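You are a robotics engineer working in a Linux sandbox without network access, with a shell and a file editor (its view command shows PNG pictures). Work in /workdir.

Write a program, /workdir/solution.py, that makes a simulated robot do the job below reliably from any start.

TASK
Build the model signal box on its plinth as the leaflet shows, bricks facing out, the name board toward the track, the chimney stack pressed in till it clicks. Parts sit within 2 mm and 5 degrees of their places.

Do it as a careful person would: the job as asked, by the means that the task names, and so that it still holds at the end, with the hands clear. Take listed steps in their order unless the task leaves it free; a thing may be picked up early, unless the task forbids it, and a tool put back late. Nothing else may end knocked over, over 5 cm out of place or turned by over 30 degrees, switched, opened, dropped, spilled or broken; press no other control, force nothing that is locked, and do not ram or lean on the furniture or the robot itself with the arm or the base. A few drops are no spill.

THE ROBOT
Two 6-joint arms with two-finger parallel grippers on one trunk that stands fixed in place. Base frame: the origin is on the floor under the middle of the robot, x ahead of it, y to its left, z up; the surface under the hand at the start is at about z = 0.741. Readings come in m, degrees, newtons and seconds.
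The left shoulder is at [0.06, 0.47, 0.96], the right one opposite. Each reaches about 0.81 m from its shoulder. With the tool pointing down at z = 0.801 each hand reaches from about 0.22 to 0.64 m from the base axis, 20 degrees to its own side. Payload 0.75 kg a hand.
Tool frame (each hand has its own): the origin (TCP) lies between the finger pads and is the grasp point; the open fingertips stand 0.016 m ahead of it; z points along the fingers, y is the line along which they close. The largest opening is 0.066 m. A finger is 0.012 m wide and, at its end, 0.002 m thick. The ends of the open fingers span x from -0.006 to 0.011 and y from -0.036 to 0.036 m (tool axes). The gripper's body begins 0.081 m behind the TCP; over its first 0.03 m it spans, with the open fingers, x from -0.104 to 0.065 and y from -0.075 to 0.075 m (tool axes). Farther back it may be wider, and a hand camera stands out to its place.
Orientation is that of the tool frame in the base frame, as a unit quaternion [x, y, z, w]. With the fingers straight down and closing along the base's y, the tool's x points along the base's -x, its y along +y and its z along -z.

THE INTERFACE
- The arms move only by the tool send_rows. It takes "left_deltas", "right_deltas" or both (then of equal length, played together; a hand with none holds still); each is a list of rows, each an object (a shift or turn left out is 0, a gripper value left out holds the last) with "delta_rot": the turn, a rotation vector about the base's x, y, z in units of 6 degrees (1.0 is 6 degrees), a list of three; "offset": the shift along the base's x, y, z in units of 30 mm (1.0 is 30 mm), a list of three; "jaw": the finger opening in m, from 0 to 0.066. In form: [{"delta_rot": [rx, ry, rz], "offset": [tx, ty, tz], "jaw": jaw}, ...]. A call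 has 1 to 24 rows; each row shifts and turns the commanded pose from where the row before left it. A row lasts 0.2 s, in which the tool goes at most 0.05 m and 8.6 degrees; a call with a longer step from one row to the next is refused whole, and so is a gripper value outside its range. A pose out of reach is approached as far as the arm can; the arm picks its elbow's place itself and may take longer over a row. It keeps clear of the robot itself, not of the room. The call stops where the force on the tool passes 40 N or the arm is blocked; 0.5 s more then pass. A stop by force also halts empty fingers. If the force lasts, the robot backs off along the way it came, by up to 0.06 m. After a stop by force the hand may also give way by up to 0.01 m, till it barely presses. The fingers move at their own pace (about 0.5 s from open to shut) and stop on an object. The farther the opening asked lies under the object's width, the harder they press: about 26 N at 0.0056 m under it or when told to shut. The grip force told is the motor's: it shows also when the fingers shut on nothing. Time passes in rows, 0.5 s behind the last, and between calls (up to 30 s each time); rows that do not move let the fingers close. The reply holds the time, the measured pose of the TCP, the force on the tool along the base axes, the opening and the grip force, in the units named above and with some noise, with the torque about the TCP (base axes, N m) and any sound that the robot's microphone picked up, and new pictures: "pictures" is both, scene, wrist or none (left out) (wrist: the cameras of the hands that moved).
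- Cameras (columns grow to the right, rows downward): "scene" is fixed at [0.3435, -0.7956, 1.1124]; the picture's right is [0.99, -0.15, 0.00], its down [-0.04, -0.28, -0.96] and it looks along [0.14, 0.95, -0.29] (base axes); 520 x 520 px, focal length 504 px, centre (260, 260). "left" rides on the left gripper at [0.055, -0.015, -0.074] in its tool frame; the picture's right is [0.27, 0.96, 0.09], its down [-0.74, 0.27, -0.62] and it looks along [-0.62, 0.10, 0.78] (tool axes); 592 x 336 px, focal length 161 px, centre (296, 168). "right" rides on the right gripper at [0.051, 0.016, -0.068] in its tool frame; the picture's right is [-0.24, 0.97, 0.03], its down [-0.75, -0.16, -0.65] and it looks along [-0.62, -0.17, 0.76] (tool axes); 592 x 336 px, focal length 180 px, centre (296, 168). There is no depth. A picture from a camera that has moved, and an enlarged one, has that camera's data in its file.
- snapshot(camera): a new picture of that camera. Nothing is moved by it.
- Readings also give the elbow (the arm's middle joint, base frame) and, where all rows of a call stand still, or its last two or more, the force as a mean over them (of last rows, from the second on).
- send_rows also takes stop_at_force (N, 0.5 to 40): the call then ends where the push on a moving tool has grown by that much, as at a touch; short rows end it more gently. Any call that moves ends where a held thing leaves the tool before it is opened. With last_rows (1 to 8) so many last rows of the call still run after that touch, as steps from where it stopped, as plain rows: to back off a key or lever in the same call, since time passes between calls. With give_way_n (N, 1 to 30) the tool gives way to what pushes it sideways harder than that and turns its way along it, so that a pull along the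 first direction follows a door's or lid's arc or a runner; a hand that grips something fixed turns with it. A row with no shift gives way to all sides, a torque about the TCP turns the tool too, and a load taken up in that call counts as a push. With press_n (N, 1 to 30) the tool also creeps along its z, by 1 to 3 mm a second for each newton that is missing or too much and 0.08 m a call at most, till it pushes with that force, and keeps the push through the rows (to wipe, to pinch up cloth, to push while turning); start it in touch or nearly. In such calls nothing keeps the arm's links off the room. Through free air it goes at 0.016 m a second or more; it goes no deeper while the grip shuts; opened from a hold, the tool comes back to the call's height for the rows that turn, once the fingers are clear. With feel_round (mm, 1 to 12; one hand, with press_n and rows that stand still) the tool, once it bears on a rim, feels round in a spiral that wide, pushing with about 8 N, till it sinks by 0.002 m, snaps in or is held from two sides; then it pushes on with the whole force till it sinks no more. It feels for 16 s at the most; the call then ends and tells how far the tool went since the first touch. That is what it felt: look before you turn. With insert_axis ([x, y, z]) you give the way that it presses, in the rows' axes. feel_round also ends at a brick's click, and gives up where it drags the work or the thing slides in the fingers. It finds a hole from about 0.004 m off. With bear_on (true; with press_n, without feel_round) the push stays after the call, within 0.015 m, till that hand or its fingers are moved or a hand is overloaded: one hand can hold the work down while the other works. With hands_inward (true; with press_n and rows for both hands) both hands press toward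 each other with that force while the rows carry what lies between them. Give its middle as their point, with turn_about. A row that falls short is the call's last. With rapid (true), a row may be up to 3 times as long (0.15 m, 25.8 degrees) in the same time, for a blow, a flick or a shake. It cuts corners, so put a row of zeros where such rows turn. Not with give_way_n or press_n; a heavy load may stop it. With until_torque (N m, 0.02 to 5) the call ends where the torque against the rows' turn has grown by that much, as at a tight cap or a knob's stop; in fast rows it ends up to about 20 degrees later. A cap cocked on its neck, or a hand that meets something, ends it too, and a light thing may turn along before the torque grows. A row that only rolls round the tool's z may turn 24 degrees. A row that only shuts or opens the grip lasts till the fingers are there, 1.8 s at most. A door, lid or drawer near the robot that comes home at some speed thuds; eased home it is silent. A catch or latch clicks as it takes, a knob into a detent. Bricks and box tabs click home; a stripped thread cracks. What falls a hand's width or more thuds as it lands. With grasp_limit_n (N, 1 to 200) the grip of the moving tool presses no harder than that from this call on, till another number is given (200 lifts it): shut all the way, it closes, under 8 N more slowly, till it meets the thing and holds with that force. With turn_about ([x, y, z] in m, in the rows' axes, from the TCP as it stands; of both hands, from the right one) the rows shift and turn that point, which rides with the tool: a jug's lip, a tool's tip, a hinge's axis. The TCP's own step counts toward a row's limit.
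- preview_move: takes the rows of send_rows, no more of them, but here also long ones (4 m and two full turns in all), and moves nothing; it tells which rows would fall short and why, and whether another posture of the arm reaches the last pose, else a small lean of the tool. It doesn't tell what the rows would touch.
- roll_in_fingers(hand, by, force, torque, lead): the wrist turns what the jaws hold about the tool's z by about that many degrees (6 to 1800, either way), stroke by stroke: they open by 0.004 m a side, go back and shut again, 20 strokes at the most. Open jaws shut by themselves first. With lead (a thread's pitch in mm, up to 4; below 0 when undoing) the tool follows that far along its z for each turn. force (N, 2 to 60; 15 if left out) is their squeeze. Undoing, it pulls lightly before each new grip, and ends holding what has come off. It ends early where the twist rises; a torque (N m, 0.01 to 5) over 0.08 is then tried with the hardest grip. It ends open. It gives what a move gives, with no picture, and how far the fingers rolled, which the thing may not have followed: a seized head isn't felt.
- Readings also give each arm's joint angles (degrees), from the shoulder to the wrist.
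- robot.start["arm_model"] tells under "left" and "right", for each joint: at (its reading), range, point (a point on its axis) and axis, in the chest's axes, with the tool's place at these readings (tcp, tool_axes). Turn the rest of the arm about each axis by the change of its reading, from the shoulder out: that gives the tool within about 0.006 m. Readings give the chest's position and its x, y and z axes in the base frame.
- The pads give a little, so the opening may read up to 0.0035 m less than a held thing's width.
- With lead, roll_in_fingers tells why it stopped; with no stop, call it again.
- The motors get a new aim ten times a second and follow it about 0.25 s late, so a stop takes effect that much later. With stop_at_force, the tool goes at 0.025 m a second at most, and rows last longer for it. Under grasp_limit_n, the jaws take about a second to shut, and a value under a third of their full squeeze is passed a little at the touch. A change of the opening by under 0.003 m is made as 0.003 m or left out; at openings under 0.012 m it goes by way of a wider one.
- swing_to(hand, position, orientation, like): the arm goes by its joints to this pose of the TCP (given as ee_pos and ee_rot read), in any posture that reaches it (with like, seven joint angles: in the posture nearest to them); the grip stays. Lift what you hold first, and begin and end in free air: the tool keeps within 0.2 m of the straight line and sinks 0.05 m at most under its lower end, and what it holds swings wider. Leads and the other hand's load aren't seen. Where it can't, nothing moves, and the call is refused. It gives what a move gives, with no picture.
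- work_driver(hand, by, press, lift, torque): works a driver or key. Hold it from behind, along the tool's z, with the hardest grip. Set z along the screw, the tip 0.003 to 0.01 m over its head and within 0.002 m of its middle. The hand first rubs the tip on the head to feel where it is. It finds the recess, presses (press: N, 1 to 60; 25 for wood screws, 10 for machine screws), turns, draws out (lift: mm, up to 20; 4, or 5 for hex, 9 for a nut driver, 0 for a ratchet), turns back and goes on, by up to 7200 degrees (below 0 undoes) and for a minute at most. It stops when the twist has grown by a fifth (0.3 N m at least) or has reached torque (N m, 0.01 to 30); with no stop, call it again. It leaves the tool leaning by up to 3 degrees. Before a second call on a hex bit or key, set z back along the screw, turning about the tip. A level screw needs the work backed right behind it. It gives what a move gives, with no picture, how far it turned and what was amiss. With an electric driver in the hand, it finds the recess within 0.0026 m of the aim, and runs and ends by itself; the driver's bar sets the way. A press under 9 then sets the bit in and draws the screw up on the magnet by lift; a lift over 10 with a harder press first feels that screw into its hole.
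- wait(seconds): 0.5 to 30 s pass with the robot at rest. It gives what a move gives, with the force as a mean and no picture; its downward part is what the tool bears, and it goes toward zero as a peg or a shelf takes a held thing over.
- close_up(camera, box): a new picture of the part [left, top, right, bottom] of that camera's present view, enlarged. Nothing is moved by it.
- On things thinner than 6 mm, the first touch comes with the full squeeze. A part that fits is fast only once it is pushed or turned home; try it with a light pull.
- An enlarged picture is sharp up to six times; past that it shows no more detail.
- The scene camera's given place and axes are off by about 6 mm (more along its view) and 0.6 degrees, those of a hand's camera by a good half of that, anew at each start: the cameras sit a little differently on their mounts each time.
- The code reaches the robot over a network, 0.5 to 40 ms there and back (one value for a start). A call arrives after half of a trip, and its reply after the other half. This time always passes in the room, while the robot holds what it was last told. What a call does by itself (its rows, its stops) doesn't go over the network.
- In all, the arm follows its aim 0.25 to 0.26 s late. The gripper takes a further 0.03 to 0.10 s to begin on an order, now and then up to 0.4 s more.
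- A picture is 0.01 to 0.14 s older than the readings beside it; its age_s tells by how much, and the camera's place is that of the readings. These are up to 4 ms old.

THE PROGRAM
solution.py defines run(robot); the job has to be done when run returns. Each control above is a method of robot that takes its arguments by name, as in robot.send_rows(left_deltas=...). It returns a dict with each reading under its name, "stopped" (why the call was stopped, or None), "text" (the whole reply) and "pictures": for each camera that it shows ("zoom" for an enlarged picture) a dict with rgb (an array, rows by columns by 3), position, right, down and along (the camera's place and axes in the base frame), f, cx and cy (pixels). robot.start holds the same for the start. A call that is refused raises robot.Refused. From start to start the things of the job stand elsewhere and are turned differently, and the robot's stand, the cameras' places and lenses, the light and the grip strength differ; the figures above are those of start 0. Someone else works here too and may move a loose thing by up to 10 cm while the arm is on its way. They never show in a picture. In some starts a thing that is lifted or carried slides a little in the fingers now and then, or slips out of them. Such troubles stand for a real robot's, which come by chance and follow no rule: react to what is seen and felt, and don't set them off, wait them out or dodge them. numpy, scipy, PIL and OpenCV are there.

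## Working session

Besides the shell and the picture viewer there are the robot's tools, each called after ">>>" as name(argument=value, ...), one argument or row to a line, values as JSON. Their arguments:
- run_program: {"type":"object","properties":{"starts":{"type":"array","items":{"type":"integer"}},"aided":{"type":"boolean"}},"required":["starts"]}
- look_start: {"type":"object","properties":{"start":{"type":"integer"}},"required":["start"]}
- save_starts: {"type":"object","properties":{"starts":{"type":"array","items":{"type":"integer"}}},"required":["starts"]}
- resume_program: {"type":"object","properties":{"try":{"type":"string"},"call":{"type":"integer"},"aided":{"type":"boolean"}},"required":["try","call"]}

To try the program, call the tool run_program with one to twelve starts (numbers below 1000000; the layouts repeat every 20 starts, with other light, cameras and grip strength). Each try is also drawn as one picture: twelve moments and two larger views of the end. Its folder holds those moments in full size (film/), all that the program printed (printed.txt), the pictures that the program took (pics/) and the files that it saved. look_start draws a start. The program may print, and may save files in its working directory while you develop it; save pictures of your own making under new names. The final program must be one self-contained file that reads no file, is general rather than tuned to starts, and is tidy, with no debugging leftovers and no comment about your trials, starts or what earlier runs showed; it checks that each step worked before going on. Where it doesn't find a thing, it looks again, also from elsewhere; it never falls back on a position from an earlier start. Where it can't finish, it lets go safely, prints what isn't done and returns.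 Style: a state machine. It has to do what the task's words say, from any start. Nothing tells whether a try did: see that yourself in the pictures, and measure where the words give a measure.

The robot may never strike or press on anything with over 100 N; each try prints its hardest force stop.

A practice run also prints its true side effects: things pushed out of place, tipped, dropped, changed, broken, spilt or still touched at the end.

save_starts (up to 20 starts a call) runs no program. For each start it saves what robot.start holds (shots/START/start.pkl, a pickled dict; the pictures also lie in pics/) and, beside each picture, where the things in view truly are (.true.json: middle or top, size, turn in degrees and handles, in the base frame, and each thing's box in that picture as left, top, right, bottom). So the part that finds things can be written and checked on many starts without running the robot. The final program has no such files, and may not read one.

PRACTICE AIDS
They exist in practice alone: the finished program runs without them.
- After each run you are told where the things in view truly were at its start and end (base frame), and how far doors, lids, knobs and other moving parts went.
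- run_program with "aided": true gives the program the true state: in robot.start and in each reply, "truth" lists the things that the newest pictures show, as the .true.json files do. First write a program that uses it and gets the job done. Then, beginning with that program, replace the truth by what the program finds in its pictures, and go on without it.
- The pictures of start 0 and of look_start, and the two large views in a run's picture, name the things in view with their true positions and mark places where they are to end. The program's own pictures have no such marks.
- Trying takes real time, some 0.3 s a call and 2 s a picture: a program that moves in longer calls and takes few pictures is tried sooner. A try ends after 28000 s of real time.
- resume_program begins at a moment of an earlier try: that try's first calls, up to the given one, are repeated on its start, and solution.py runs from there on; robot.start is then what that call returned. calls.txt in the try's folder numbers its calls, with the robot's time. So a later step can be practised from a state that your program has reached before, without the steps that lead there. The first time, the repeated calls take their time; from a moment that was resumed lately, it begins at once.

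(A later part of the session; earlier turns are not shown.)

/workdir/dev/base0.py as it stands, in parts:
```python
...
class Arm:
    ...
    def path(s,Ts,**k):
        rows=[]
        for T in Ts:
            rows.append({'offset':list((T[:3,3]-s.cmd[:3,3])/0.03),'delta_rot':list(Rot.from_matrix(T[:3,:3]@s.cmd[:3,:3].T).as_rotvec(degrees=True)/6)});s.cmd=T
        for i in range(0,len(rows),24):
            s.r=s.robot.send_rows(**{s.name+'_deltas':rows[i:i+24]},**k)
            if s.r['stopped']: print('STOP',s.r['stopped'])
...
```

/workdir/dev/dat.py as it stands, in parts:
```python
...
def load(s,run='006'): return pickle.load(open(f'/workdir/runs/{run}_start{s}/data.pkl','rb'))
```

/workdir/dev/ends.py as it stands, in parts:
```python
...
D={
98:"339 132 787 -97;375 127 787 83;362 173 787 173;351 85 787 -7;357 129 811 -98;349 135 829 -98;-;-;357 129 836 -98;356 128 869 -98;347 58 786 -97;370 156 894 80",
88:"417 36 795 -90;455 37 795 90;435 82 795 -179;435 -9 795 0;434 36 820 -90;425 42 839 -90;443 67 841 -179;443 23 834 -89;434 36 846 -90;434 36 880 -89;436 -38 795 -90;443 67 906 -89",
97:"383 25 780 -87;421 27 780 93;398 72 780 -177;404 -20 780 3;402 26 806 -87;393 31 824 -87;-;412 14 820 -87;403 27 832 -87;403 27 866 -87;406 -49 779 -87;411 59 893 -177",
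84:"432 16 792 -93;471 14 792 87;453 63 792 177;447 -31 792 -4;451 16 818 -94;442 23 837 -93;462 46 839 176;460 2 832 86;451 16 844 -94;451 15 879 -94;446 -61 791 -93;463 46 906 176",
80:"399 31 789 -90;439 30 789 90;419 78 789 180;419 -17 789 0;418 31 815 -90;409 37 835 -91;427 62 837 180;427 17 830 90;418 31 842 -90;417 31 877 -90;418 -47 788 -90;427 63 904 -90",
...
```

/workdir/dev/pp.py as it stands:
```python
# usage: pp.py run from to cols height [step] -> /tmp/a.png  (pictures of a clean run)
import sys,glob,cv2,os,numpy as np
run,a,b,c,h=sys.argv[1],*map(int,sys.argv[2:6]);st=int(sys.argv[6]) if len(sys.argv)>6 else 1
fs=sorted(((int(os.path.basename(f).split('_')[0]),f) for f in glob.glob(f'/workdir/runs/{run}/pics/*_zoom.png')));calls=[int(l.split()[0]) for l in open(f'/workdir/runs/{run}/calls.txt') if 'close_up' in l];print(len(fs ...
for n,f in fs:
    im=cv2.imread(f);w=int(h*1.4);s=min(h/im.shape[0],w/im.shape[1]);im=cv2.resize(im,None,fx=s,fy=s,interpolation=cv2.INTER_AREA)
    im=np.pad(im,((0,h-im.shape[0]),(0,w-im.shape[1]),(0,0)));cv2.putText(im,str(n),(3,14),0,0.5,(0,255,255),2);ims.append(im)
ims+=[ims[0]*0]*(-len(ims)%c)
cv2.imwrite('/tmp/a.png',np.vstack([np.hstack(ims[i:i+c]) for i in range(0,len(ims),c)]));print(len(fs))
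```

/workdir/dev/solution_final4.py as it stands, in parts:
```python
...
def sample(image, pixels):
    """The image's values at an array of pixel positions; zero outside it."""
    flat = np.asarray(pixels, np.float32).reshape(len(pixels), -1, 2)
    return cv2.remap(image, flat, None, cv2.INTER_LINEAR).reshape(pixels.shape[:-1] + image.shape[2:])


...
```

>>> run_program(
  starts=[110,112,113,114,106,102],
)

```text
start 110: the program ran to its end; ended at 2345 s after 1270 calls; force stops 0; side effects: none; picture: runs/047_start110/film.png
truly, at the start (base frame, m): two-window wall middle [0.483, 0.114, 0.779], turned -86.0 degrees; flue wall middle [0.434, 0.108, 0.779], turned -91.0 degrees; door wall middle [0.362, 0.146, 0.779], turned -91.0 degrees; one-window wall middle [0.336, 0.061, 0.779], turned -105.0 degrees; socketed floor middle [0.508, -0.079, 0.765], turned -167.0 degrees; lever frame middle [0.368, -0.389, 0.774], turned -53.0 degrees; model stove middle [0.386, -0.371, 0.776], turned 102.0 degrees; model desk middle [0.265, -0.315, 0.759], turned 59.0 degrees; glazed cabin middle [0.539, -0.272, 0.78], turned 67.0 degrees; slate roof middle [0.376, -0.277, 0.773], turned -66.0 degrees; green stair unit middle [0.476, -0.388, 0.784], turned -42.0 degrees; brick chimney stack middle [0.591, -0.047, 0.753], turned -51.0 degrees; signal box plinth middle [0.388, -0.11, 0.786], turned -91.0 degrees; signal box kit board middle [0.428, -0.111, 0.756], turned -91.0 degrees; green t-shirt middle [0.562, -0.622, 0.779], its own corners (two of the hem, then the upper outer ends) [[0.641, -0.619, 0.748], [0.569, -0.626, 0.748], [0.514, -0.523, 0.748], [0.616, -0.7, 0.748]], the middle of its top edge [0.479, -0.598, 0.752], 20%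 lying open
truly, at the end (base frame, m): two-window wall middle [0.385, -0.087, 0.792], turned -91.0 degrees; flue wall middle [0.422, -0.088, 0.792], turned 89.0 degrees; door wall middle [0.404, -0.043, 0.792], turned 179.0 degrees; one-window wall middle [0.403, -0.132, 0.792], turned -1.0 degrees; socketed floor middle [0.404, -0.088, 0.817], turned -91.0 degrees; lever frame middle [0.395, -0.082, 0.835], turned -91.0 degrees; model stove middle [0.413, -0.058, 0.837], turned -90.0 degrees; model desk middle [0.413, -0.1, 0.83], turned -91.0 degrees; glazed cabin middle [0.404, -0.088, 0.842], turned -91.0 degrees; slate roof middle [0.404, -0.088, 0.875], turned -91.0 degrees; green stair unit middle [0.402, -0.16, 0.792], turned -91.0 degrees; brick chimney stack middle [0.414, -0.059, 0.9], turned 179.0 degrees
In place: flue wall
In place: two-window wall
In place: one-window wall
In place: door wall
In place: floor
In place: stairs
In place: desk
In place: stove
In place: lever frame
In place: cabin
In place: roof
In place: chimney
The signal box is built.

start 112: the program ran to its end; ended at 2632 s after 1416 calls; force stops 0; side effects: none; picture: runs/047_start112/film.png
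truly, at the start (base frame, m): two-window wall middle [0.512, 0.227, 0.775], turned -90.0 degrees; flue wall middle [0.445, 0.227, 0.775], turned -90.0 degrees; door wall middle [0.372, 0.265, 0.775], turned -90.0 degrees; one-window wall middle [0.372, 0.19, 0.775], turned -90.0 degrees; socketed floor middle [0.522, 0.0, 0.76], turned 130.0 degrees; lever frame middle [0.313, -0.086, 0.769], turned 162.0 degrees; model stove middle [0.593, -0.267, 0.761], turned -44.0 degrees; model desk middle [0.274, -0.265, 0.754], turned 116.0 degrees; glazed cabin middle [0.562, -0.135, 0.776], turned -48.0 degrees; slate roof middle [0.408, -0.209, 0.768], turned 149.0 degrees; green stair unit middle [0.522, -0.233, 0.78], turned 21.0 degrees; brick chimney stack middle [0.325, 0.237, 0.759], turned -138.0 degrees; signal box plinth middle [0.402, 0.007, 0.782], turned -90.0 degrees; signal box kit board middle [0.443, 0.007, 0.752], turned -90.0 degrees; blue plug middle [0.513, 0.424, 0.749], turned 90.0 degrees
truly, at the end (base frame, m): two-window wall middle [0.398, 0.023, 0.788], turned -91.0 degrees; flue wall middle [0.435, 0.023, 0.788], turned 89.0 degrees; door wall middle [0.417, 0.068, 0.788], turned 179.0 degrees; one-window wall middle [0.416, -0.022, 0.788], turned -1.0 degrees; socketed floor middle [0.417, 0.023, 0.813], turned -91.0 degrees; lever frame middle [0.409, 0.029, 0.831], turned -90.0 degrees; model stove middle [0.426, 0.053, 0.834], turned 0.0 degrees; model desk middle [0.426, 0.01, 0.827], turned -90.0 degrees; glazed cabin middle [0.417, 0.023, 0.838], turned -91.0 degrees; slate roof middle [0.417, 0.023, 0.872], turned -91.0 degrees; green stair unit middle [0.415, -0.05, 0.788], turned -91.0 degrees; brick chimney stack middle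 [0.427, 0.053, 0.897], turned 90.0 degrees
In place: flue wall
PICK: the two-window wall is no longer where it was
In place: two-window wall
In place: one-window wall
In place: door wall
In place: floor
In place: stairs
In place: desk
In place: stove
In place: lever frame
In place: cabin
In place: roof
In place: chimney
The signal box is built.

start 113: the program ran to its end; ended at 2197 s after 1193 calls; force stops 0; side effects: none; picture: runs/047_start113/film.png
truly, at the start (base frame, m): two-window wall middle [0.486, 0.281, 0.765], turned -85.0 degrees; flue wall middle [0.418, 0.274, 0.765], turned -85.0 degrees; door wall middle [0.34, 0.305, 0.765], turned -85.0 degrees; one-window wall middle [0.333, 0.247, 0.765], turned -80.0 degrees; socketed floor middle [0.539, 0.019, 0.75], turned -45.0 degrees; lever frame middle [0.538, -0.065, 0.759], turned -112.0 degrees; model stove middle [0.298, -0.106, 0.751], turned 168.0 degrees; model desk middle [0.293, -0.013, 0.744], turned -54.0 degrees; glazed cabin middle [0.526, 0.165, 0.766], turned -140.0 degrees; slate roof middle [0.452, -0.138, 0.758], turned 11.0 degrees; green stair unit middle [0.54, -0.218, 0.77], turned -11.0 degrees; brick chimney stack middle [0.53, 0.296, 0.749], turned -88.0 degrees; signal box plinth middle [0.396, 0.047, 0.772], turned -85.0 degrees; signal box kit board middle [0.437, 0.051, 0.741], turned -85.0 degrees; blue plug middle [0.467, 0.473, 0.738], turned 95.0 degrees; red plug middle [0.543, 0.48, 0.738], turned 95.0 degrees
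truly, at the end (base frame, m): two-window wall middle [0.39, 0.065, 0.779], turned -85.0 degrees; flue wall middle [0.427, 0.069, 0.779], turned 95.0 degrees; door wall middle [0.403, 0.113, 0.779], turned -175.0 degrees; one-window wall middle [0.412, 0.021, 0.779], turned 5.0 degrees; socketed floor middle [0.407, 0.068, 0.804], turned -85.0 degrees; lever frame middle [0.397, 0.072, 0.822], turned -85.0 degrees; model stove middle [0.413, 0.099, 0.825], turned -85.0 degrees; glazed cabin middle [0.407, 0.068, 0.829], turned -85.0 degrees; slate roof middle [0.407, 0.068, 0.863], turned -85.0 degrees; green stair unit middle [0.414, -0.006, 0.778], turned -85.0 degrees; brick chimney stack middle [0.414, 0.1, 0.889], turned -176.0 degrees
In place: flue wall
In place: two-window wall
In place: one-window wall
In place: door wall
In place: floor
In place: stairs
In place: desk
In place: stove
In place: lever frame
In place: cabin
In place: roof
In place: chimney
The signal box is built.

start 114: the program ran to its end; ended at 3241 s after 1691 calls; force stops 0; side effects: none; picture: runs/047_start114/film.png
truly, at the start (base frame, m): two-window wall middle [0.553, 0.177, 0.768], turned -83.0 degrees; flue wall middle [0.483, 0.169, 0.768], turned -83.0 degrees; door wall middle [0.403, 0.198, 0.768], turned -83.0 degrees; one-window wall middle [0.434, 0.118, 0.768], turned -83.0 degrees; socketed floor middle [0.602, 0.237, 0.752], turned 141.0 degrees; lever frame middle [0.376, -0.026, 0.762], turned 128.0 degrees; model stove middle [0.584, -0.293, 0.764], turned 137.0 degrees; model desk middle [0.396, -0.251, 0.757], turned -40.0 degrees; glazed cabin middle [0.597, -0.079, 0.769], turned -74.0 degrees; slate roof middle [0.535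, -0.261, 0.761], turned -109.0 degrees; green stair unit middle [0.624, -0.315, 0.773], turned 34.0 degrees; brick chimney stack middle [0.611, 0.042, 0.751], turned 88.0 degrees; signal box plinth middle [0.467, -0.064, 0.775], turned -83.0 degrees; signal box kit board middle [0.509, -0.059, 0.744], turned -83.0 degrees; blue plug middle [0.528, 0.363, 0.74], turned 97.0 degrees
truly, at the end (base frame, m): two-window wall middle [0.467, -0.052, 0.781], turned -82.0 degrees; flue wall middle [0.505, -0.047, 0.781], turned 98.0 degrees; door wall middle [0.479, -0.003, 0.781], turned -172.0 degrees; one-window wall middle [0.492, -0.096, 0.781], turned 8.0 degrees; socketed floor middle [0.486, -0.05, 0.807], turned -83.0 degrees; lever frame middle [0.476, -0.045, 0.826], turned -83.0 degrees; model stove middle [0.49, -0.018, 0.828], turned 97.0 degrees; model desk middle [0.497, -0.062, 0.821], turned 97.0 degrees; glazed cabin middle [0.486, -0.05, 0.833], turned -82.0 degrees; slate roof middle [0.486, -0.05, 0.868], turned -82.0 degrees; green stair unit middle [0.495, -0.124, 0.781], turned -83.0 degrees; brick chimney stack middle [0.491, -0.018, 0.895], turned 99.0 degrees
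INSERT: the flue wall does not go in
In place: flue wall
In place: two-window wall
HAND_OVER: the left arm stopped: stopped in row 19 (left hand): the held thing left the tool; the commanded pose is now the measured one
In place: one-window wall
In place: door wall
In place: floor
In place: stairs
In place: desk
In place: stove
In place: lever frame
In place: cabin
In place: roof
In place: chimney
The signal box is built.

start 106: the program ran to its end; ended at 2643 s after 1378 calls; force stops 0; side effects: none; picture: runs/047_start106/film.png
truly, at the start (base frame, m): two-window wall middle [0.591, 0.149, 0.779], turned -96.0 degrees; flue wall middle [0.506, 0.157, 0.779], turned -94.0 degrees; door wall middle [0.433, 0.201, 0.779], turned -94.0 degrees; one-window wall middle [0.428, 0.123, 0.779], turned -94.0 degrees; socketed floor middle [0.56, -0.026, 0.764], turned -98.0 degrees; lever frame middle [0.313, -0.041, 0.751], turned 67.0 degrees; model stove middle [0.585, -0.105, 0.775], turned -58.0 degrees; model desk middle [0.572, -0.319, 0.768], turned 149.0 degrees; glazed cabin middle [0.574, -0.201, 0.78], turned -91.0 degrees; slate roof middle [0.441, -0.312, 0.772], turned 28.0 degrees; green stair unit middle [0.519, -0.351, 0.784], turned 96.0 degrees; brick chimney stack middle [0.54, 0.209, 0.762], turned 167.0 degrees; signal box plinth middle [0.446, -0.07, 0.786], turned -94.0 degrees; signal box kit board middle [0.488, -0.073, 0.755], turned -94.0 degrees; blue plug middle [0.588, 0.338, 0.751], turned 86.0 degrees
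truly, at the end (base frame, m): two-window wall middle [0.446, -0.049, 0.793], turned -95.0 degrees; flue wall middle [0.485, -0.052, 0.793], turned 85.0 degrees; door wall middle [0.469, -0.004, 0.793], turned 175.0 degrees; one-window wall middle [0.461, -0.097, 0.793], turned -5.0 degrees; socketed floor middle [0.465, -0.051, 0.818], turned -96.0 degrees; lever frame middle [0.457, -0.044, 0.837], turned -96.0 degrees; model stove middle [0.477, -0.021, 0.84], turned -5.0 degrees; glazed cabin middle [0.465, -0.051, 0.845], turned -96.0 degrees; slate roof middle [0.466, -0.051, 0.88], turned -95.0 degrees; green stair unit middle [0.457, -0.127, 0.792], turned -95.0 degrees; brick chimney stack middle [0.478, -0.02, 0.906], turned 173.0 degrees
PICK: the fingers did not close on the flue wall
PICK: the fingers did not close on the flue wall
In place: flue wall
In place: two-window wall
PICK: the one-window wall is no longer where it was
In place: one-window wall
In place: door wall
In place: floor
In place: stairs
In place: desk
In place: stove
PICK: the lever frame is no longer where it was
INSPECT: the lever frame is not where it was
In place: lever frame
In place: cabin
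In place: roof
In place: chimney
The signal box is built.

start 102: the program ran to its end; ended at 2663 s after 1387 calls; force stops 0; side effects: none; picture: runs/047_start102/film.png
truly, at the start (base frame, m): two-window wall middle [0.528, 0.211, 0.767], turned -97.0 degrees; flue wall middle [0.461, 0.219, 0.767], turned -97.0 degrees; door wall middle [0.403, 0.253, 0.767], turned -89.0 degrees; one-window wall middle [0.383, 0.19, 0.767], turned -97.0 degrees; socketed floor middle [0.512, -0.024, 0.752], turned 69.0 degrees; lever frame middle [0.57, 0.089, 0.761], turned 43.0 degrees; model stove middle [0.267, -0.034, 0.74], turned 167.0 degrees; model desk middle [0.279, 0.03, 0.74], turned -140.0 degrees; glazed cabin middle [0.517, -0.174, 0.768], turned -143.0 degrees; slate roof middle [0.399, -0.185, 0.76], turned -68.0 degrees; green stair unit middle [0.463, -0.256, 0.772], turned 77.0 degrees; brick chimney stack middle [0.608, 0.149, 0.74], turned 58.0 degrees; signal box plinth middle [0.393, 0.004, 0.774], turned -97.0 degrees; signal box kit board middle [0.433, -0.001, 0.743], turned -97.0 degrees
truly, at the end (base frame, m): two-window wall middle [0.397, 0.019, 0.78], turned -95.0 degrees; flue wall middle [0.435, 0.016, 0.78], turned 85.0 degrees; door wall middle [0.419, 0.063, 0.78], turned 175.0 degrees; one-window wall middle [0.412, -0.028, 0.78], turned -5.0 degrees; socketed floor middle [0.416, 0.017, 0.805], turned -96.0 degrees; lever frame middle [0.407, 0.024, 0.823], turned -97.0 degrees; model desk middle [0.423, 0.004, 0.818], turned 84.0 degrees; glazed cabin middle [0.416, 0.017, 0.83], turned -96.0 degrees; slate roof middle [0.416, 0.017, 0.864], turned -96.0 degrees; green stair unit middle [0.409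, -0.055, 0.779], turned -96.0 degrees; brick chimney stack middle [0.428, 0.046, 0.889], turned 174.0 degrees
In place: flue wall
In place: two-window wall
In place: one-window wall
In place: door wall
In place: floor
In place: stairs
In place: desk
In place: stove
In place: lever frame
In place: cabin
In place: roof
In place: chimney
The signal box is built.
```

```bash
cd /workdir/dev && export OMP_NUM_THREADS=1 && grep -q '^110:' ends_more.py || cat >> ends_more.py <<'E'
D.update({
110:"385 -87 792 -91;422 -88 792 89;404 -43 792 179;403 -132 792 -1;404 -88 817 -91;395 -82 835 -91;413 -58 837 -90;413 -100 830 -91;404 -88 842 -91;404 -88 875 -91;402 -160 792 -91;414 -59 900 179",
112:"398 23 788 -91;435 23 788 89;417 68 788 179;416 -22 788 -1;417 23 813 -91;409 29 831 -90;426 53 834 0;426 10 827 -90;417 23 838 -91;417 23 872 -91;415 -50 788 -91;427 53 897 90",
113:"390 65 779 -85;427 69 779 95;403 113 779 -175;412 21 779 5;407 68 804 -85;397 72 822 -85;413 99 825 -85;-;407 68 829 -85;407 68 863 -85;414 -6 778 -85;414 100 889 -176",
114:"467 -52 781 -82;505 -47 781 98;479 -3 781 -172;492 -96 781 8;486 -50 807 -83;476 -45 826 -83;490 -18 828 97;497 -62 821 97;486 -50 833 -82;486 -50 868 -82;495 -124 781 -83;491 -18 895 99",
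106:"446 -49 793 -95;485 -52 793 85;469 -4 793 175;461 -97 793 -5;465 -51 818 -96;457 -44 837 -96;477 -21 840 -5;-;465 -51 845 -96;466 -51 880 -95;457 -127 792 -95;478 -20 906 173",
102:"397 19 780 -95;435 16 780 85;419 63 780 175;412 -28 780 -5;416 17 805 -96;407 24 823 -97;-;423 4 818 84;416 17 830 -96;416 17 864 -96;409 -55 779 -96;428 46 889 174",
})
E
python ends.py 110 112 113 114 106 102; cd ..; cmp solution.py dev/solution_final4.py && cmp solution.py runs/047_start114/solution.py && echo same; grep -v -E "^[0-9]+ [0-9.]+ s (send_rows|close_up)$" runs/047_start114/calls.txt | head; python dev/pp.py 047_start114 560 860 8 112
```

```text
110 scale 0.936 worst 1.6 mm (chimney), 1 deg (stove); hidden:
112 scale 0.946 worst 1.8 mm (levers), 1 deg (levers); hidden:
113 scale 0.954 worst 1.9 mm (chimney), 1 deg (chimney); hidden: desk
114 scale 0.981 worst 1.6 mm (stairs), 1 deg (floor); hidden:
106 scale 0.981 worst 1.5 mm (stairs), 2 deg (chimney); hidden: desk
102 scale 0.945 worst 1.2 mm (cabin), 2 deg (levers); hidden: stove
same
684 684
105
```

View /workdir/runs/047_start114/film.png

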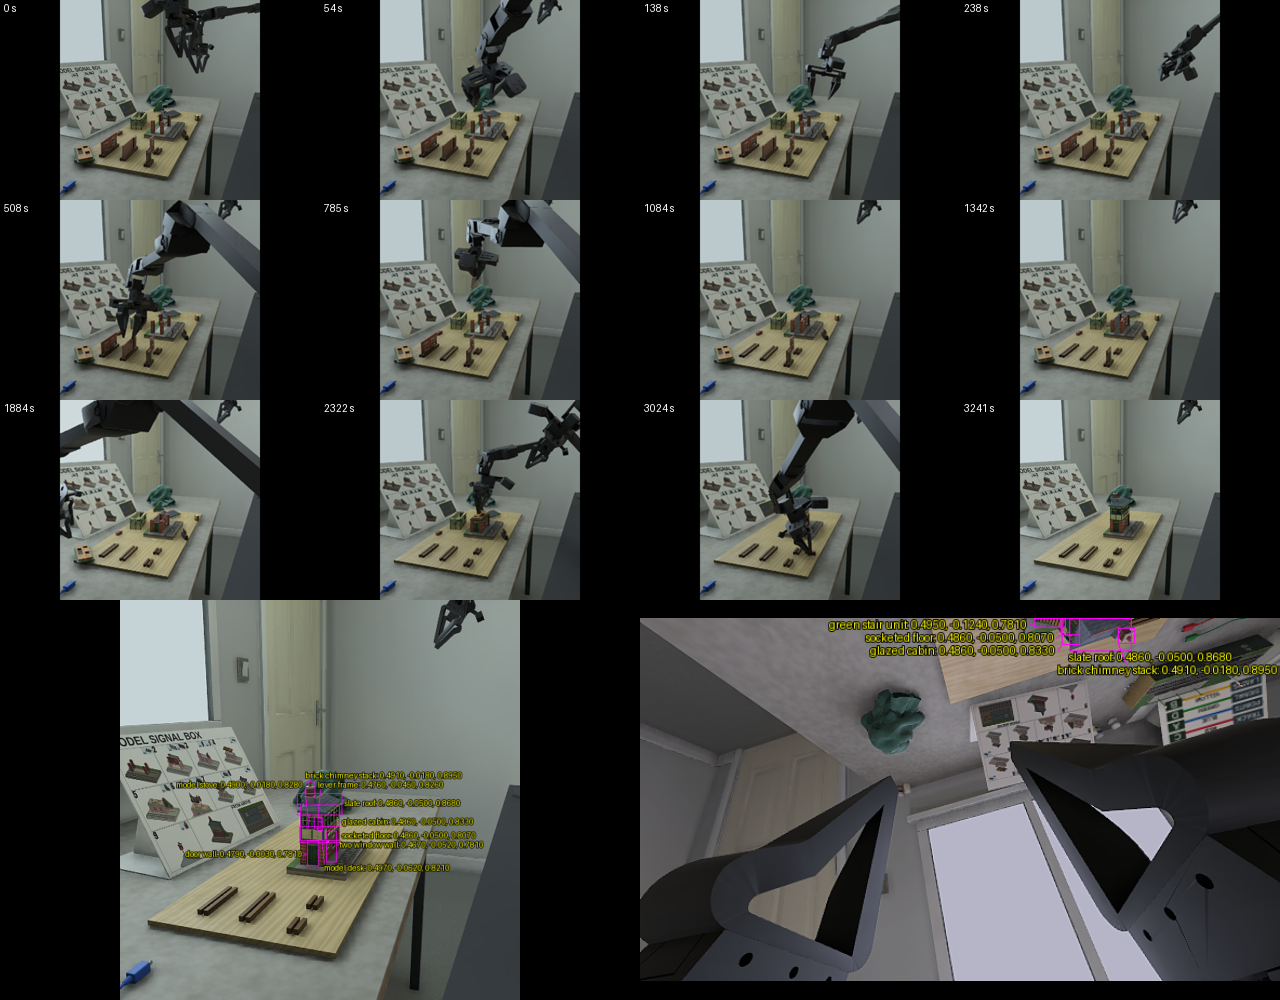

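View /tmp/a.png

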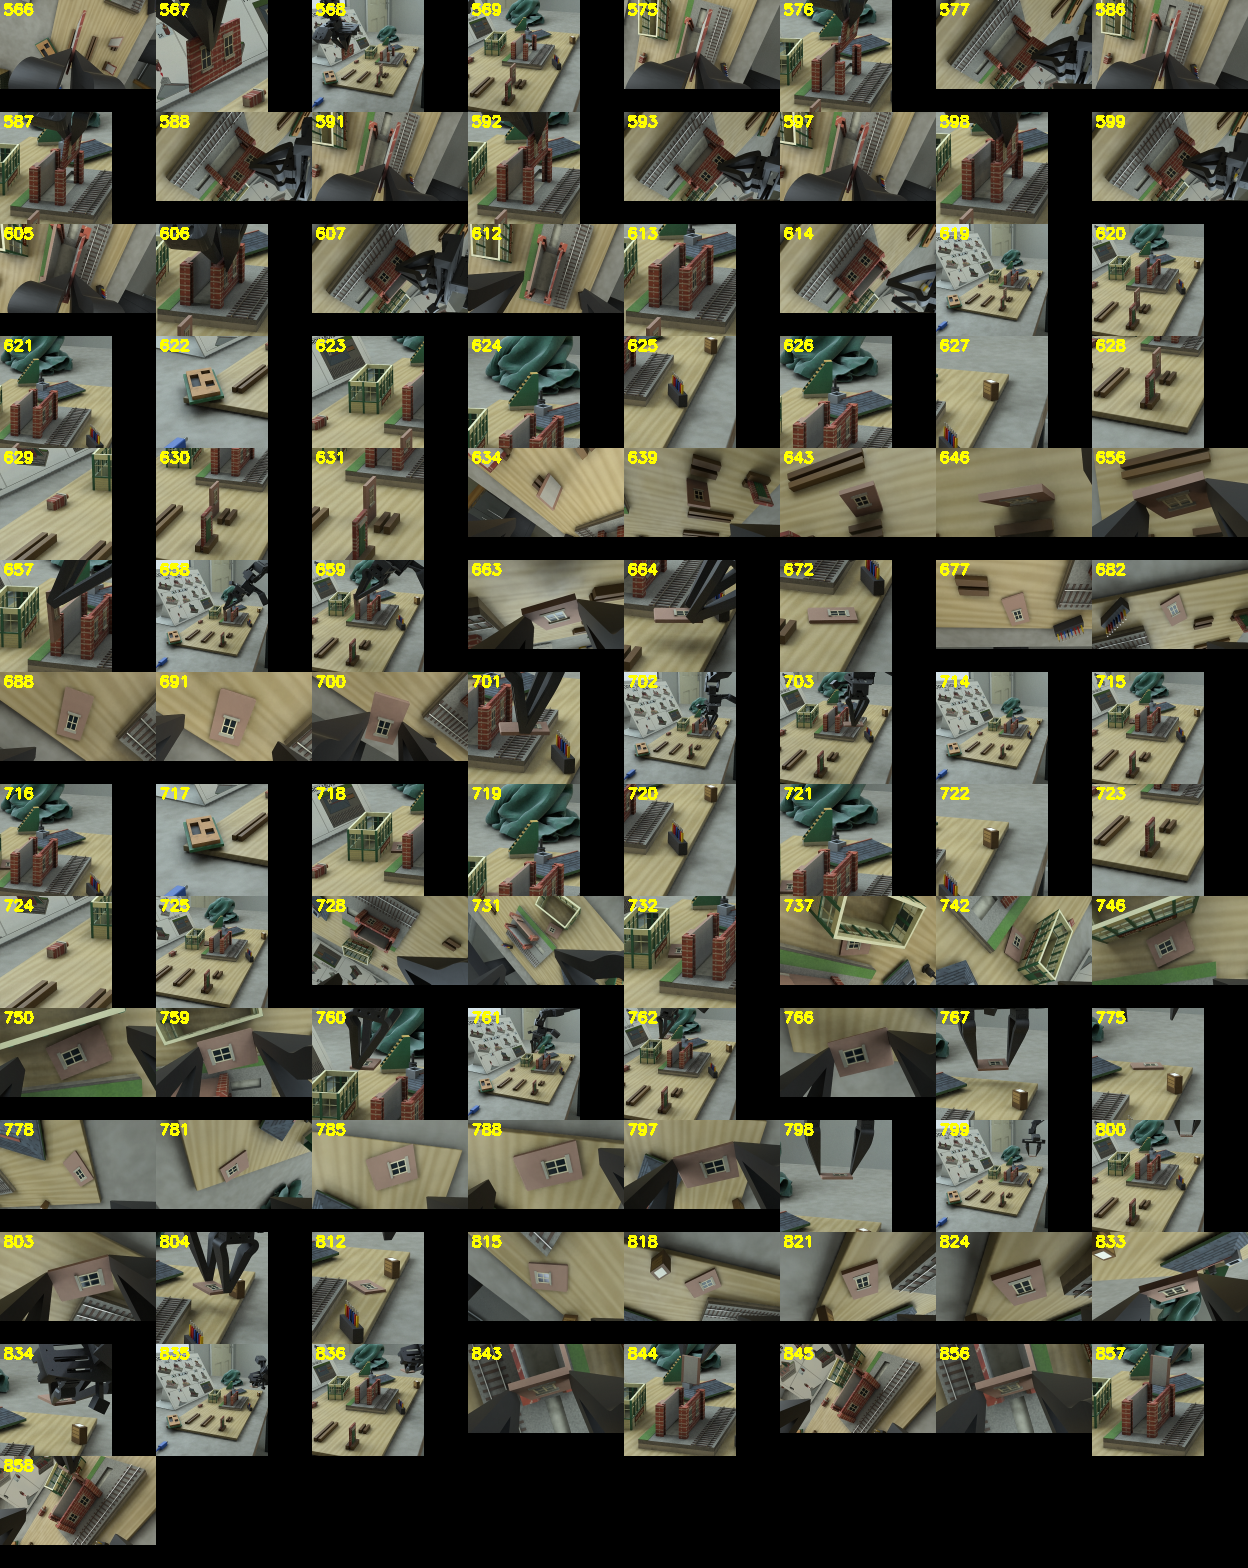

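```bash
cd /workdir && echo "-- leftovers:"; grep -n -E "trace\(|show\(|watch\(|tell\(|# dev|truth|pickle|open\(|imwrite|traceback|TODO|debug" solution.py; echo "-- mentions of trials:"; grep -n -i -E "start [0-9]|trial|earlier run|practice|run [0-9]|layout" solution.py; echo "-- imports:"; grep -n -E "^(import|from) " solution.py; echo "-- prints:"; grep -n "print(" solution.py; sed -n 1,30p solution.py; python -m py_compile solution.py && echo compiles
```

```text
-- leftovers:
-- mentions of trials:
-- imports:
10:import collections
11:import copy
12:import dataclasses
13:import enum
14:import functools
15:import itertools
17:import cv2
18:import numpy as np
19:from numpy.linalg import inv
20:from scipy.spatial import ConvexHull
21:from scipy.spatial.distance import cdist
22:from scipy.spatial.transform import Rotation
-- prints:
2260:            print(f'No longer in place: {site.built.pop()}')
2648:                print(f'{state.name}: {trouble}')
2651:        print('Not done: ' + ', '.join(missing) if missing else 'The signal box is built.')
2660:        print(f'In place: {self.name}')
"""Builds the model signal box on its plinth.

Both arms are first calibrated against the plinth with their own cameras. Then a state machine
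takes the parts in the leaflet's order: it finds one, plans a grasp, picks it up, measures how it
lies in the fingers, feeds it into its seat and checks in pictures that it sits there.

Lengths are in millimetres. A pose is a 4 x 4 matrix, in the base frame unless said otherwise.
"""

import collections
import copy
import dataclasses
import enum
import functools
import itertools

import cv2
import numpy as np
from numpy.linalg import inv
from scipy.spatial import ConvexHull
from scipy.spatial.distance import cdist
from scipy.spatial.transform import Rotation


# ---------------------------------------------------------------------------------------------
# Rigid motions
# ---------------------------------------------------------------------------------------------

X, Y, Z = np.eye(3)
STILL = np.eye(4)
compiles
```

```bash
cd /workdir; export OMP_NUM_THREADS=1; cat runs/046_start117/pics/1000_zoom.json 2>/dev/null | head -c 600; echo; python - <<'E'
import glob,os,json,cv2,numpy as np
R={'046_start117':(423,23,820),'047_start113':(407,68,818),'047_start106':(465,-51,832),'047_start102':(416,17,818)}
rows=[]
for run,c in R.items():
    c=np.array(c)/1000
    fs=sorted((int(os.path.basename(f).split('_')[0]),f) for f in glob.glob(f'runs/{run}/pics/*_zoom.png'))
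    good=[]
    for n,f in fs[int(len(fs)*0.72):]:
        j=json.load(open(f[:-3]+'json'));p=np.array(j['position']);d=c-p
        if np.linalg.norm(d)<0.3 and d@np.array(j['along'])>0:
            z=d@np.array(j['along']);u=j['cx']+j['f']*(d@np.array(j['right']))/z;v=j['cy']+j['f']*(d@np.array(j['down']))/z
            im=cv2.imread(f)
            if 0<u<im.shape[1] and 0<v<im.shape[0] and -d[2]/np.linalg.norm(d)>0.75:
                s=150/(j['f']*0.13/z);good.append((n,cv2.warpAffine(im,np.array([[s,0,75-s*u],[0,s,75-s*v]]),(150,150),flags=cv2.INTER_AREA)))
    print(run,[n for n,_ in good]);k=np.unique(np.linspace(0,len(good)-1,18).astype(int));ims=[]
    for i in k:
        n,im=good[i];cv2.putText(im,f'{run[-3:]}:{n}',(2,12),0,0.4,(0,255,255),1);ims.append(im)
    ims+=[ims[0]*0]*(18-len(ims));rows+=[np.hstack(ims[:9]),np.hstack(ims[9:])]
cv2.imwrite('/tmp/a.png',np.vstack(rows))
E
```

```text
046_start117 [1033, 1045, 1050, 1057, 1102, 1119, 1126, 1213, 1225, 1229, 1236, 1279, 1290, 1295, 1299, 1306, 1350, 1358, 1363, 1368, 1380, 1395]
047_start113 [919, 932, 937, 942, 949, 1030, 1072, 1083, 1090, 1094, 1101, 1145, 1158, 1162, 1169, 1209, 1221, 1226, 1239, 1252]
047_start106 [1003, 1010, 1061, 1073, 1078, 1149, 1186, 1196, 1208, 1253, 1265, 1269, 1277, 1328, 1340, 1344, 1351, 1393, 1404, 1410, 1426, 1440]
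047_start102 [1158, 1168, 1173, 1180, 1223, 1234, 1241, 1245, 1249, 1253, 1259, 1271, 1275, 1282, 1325, 1337, 1344, 1351, 1355, 1362, 1406, 1416, 1421, 1434, 1453]
```

View /tmp/a.png

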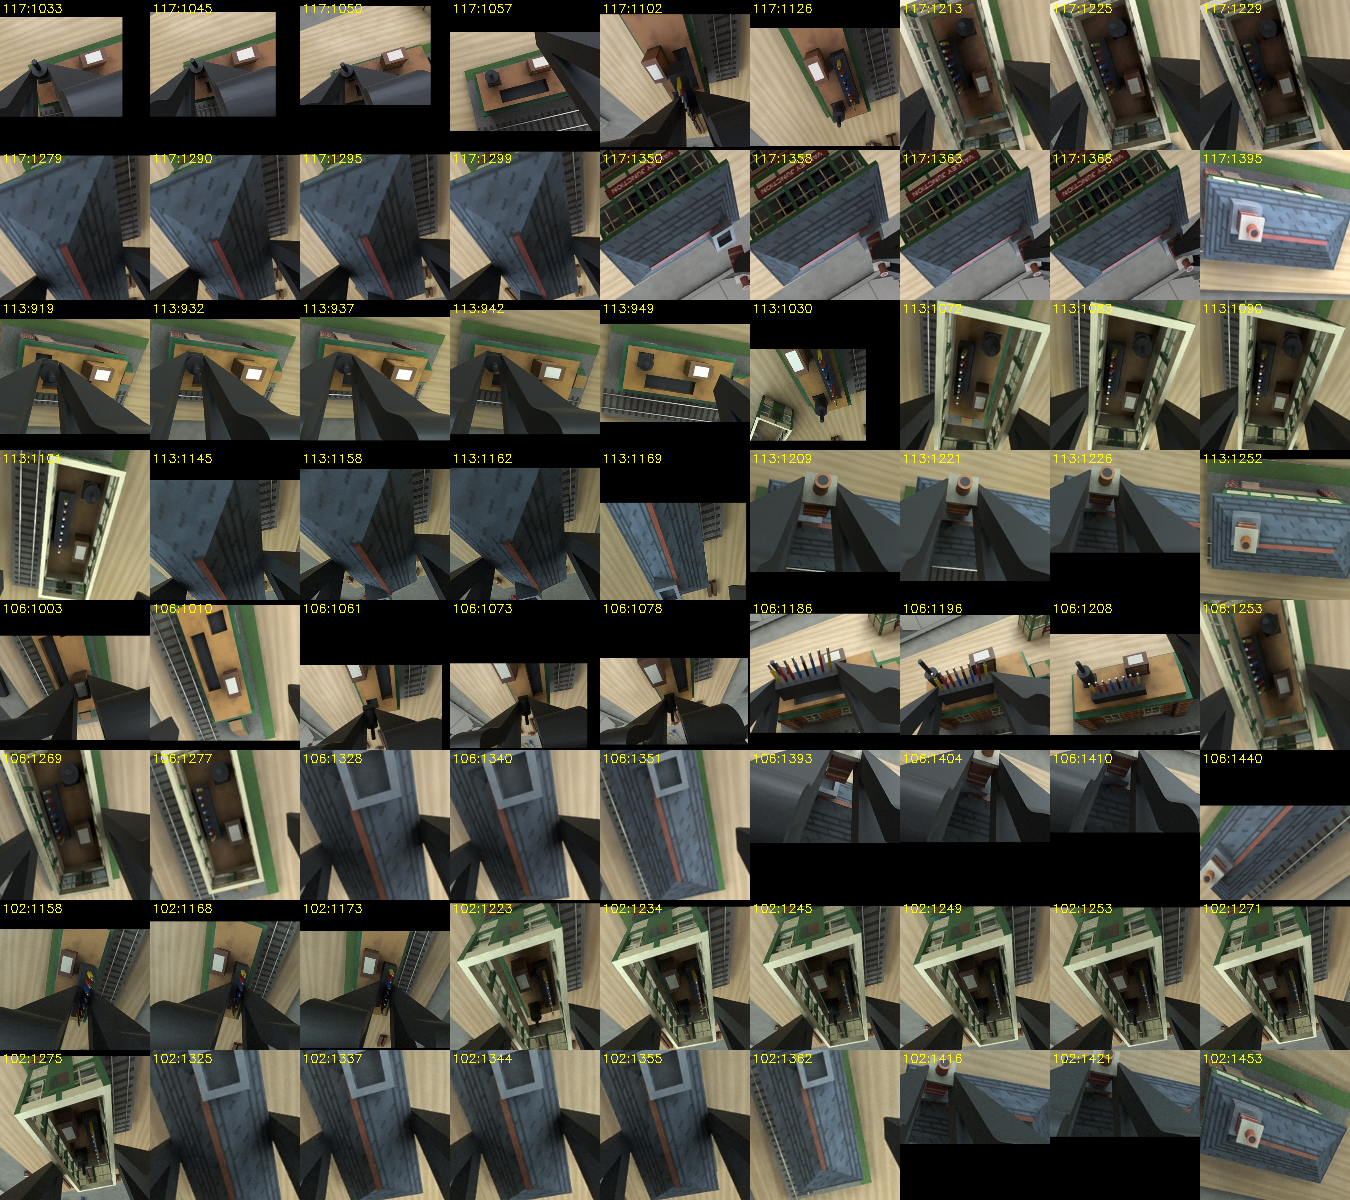

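```bash
cd /workdir && cmp solution.py dev/solution_final4.py
```

```text
(no output)
```

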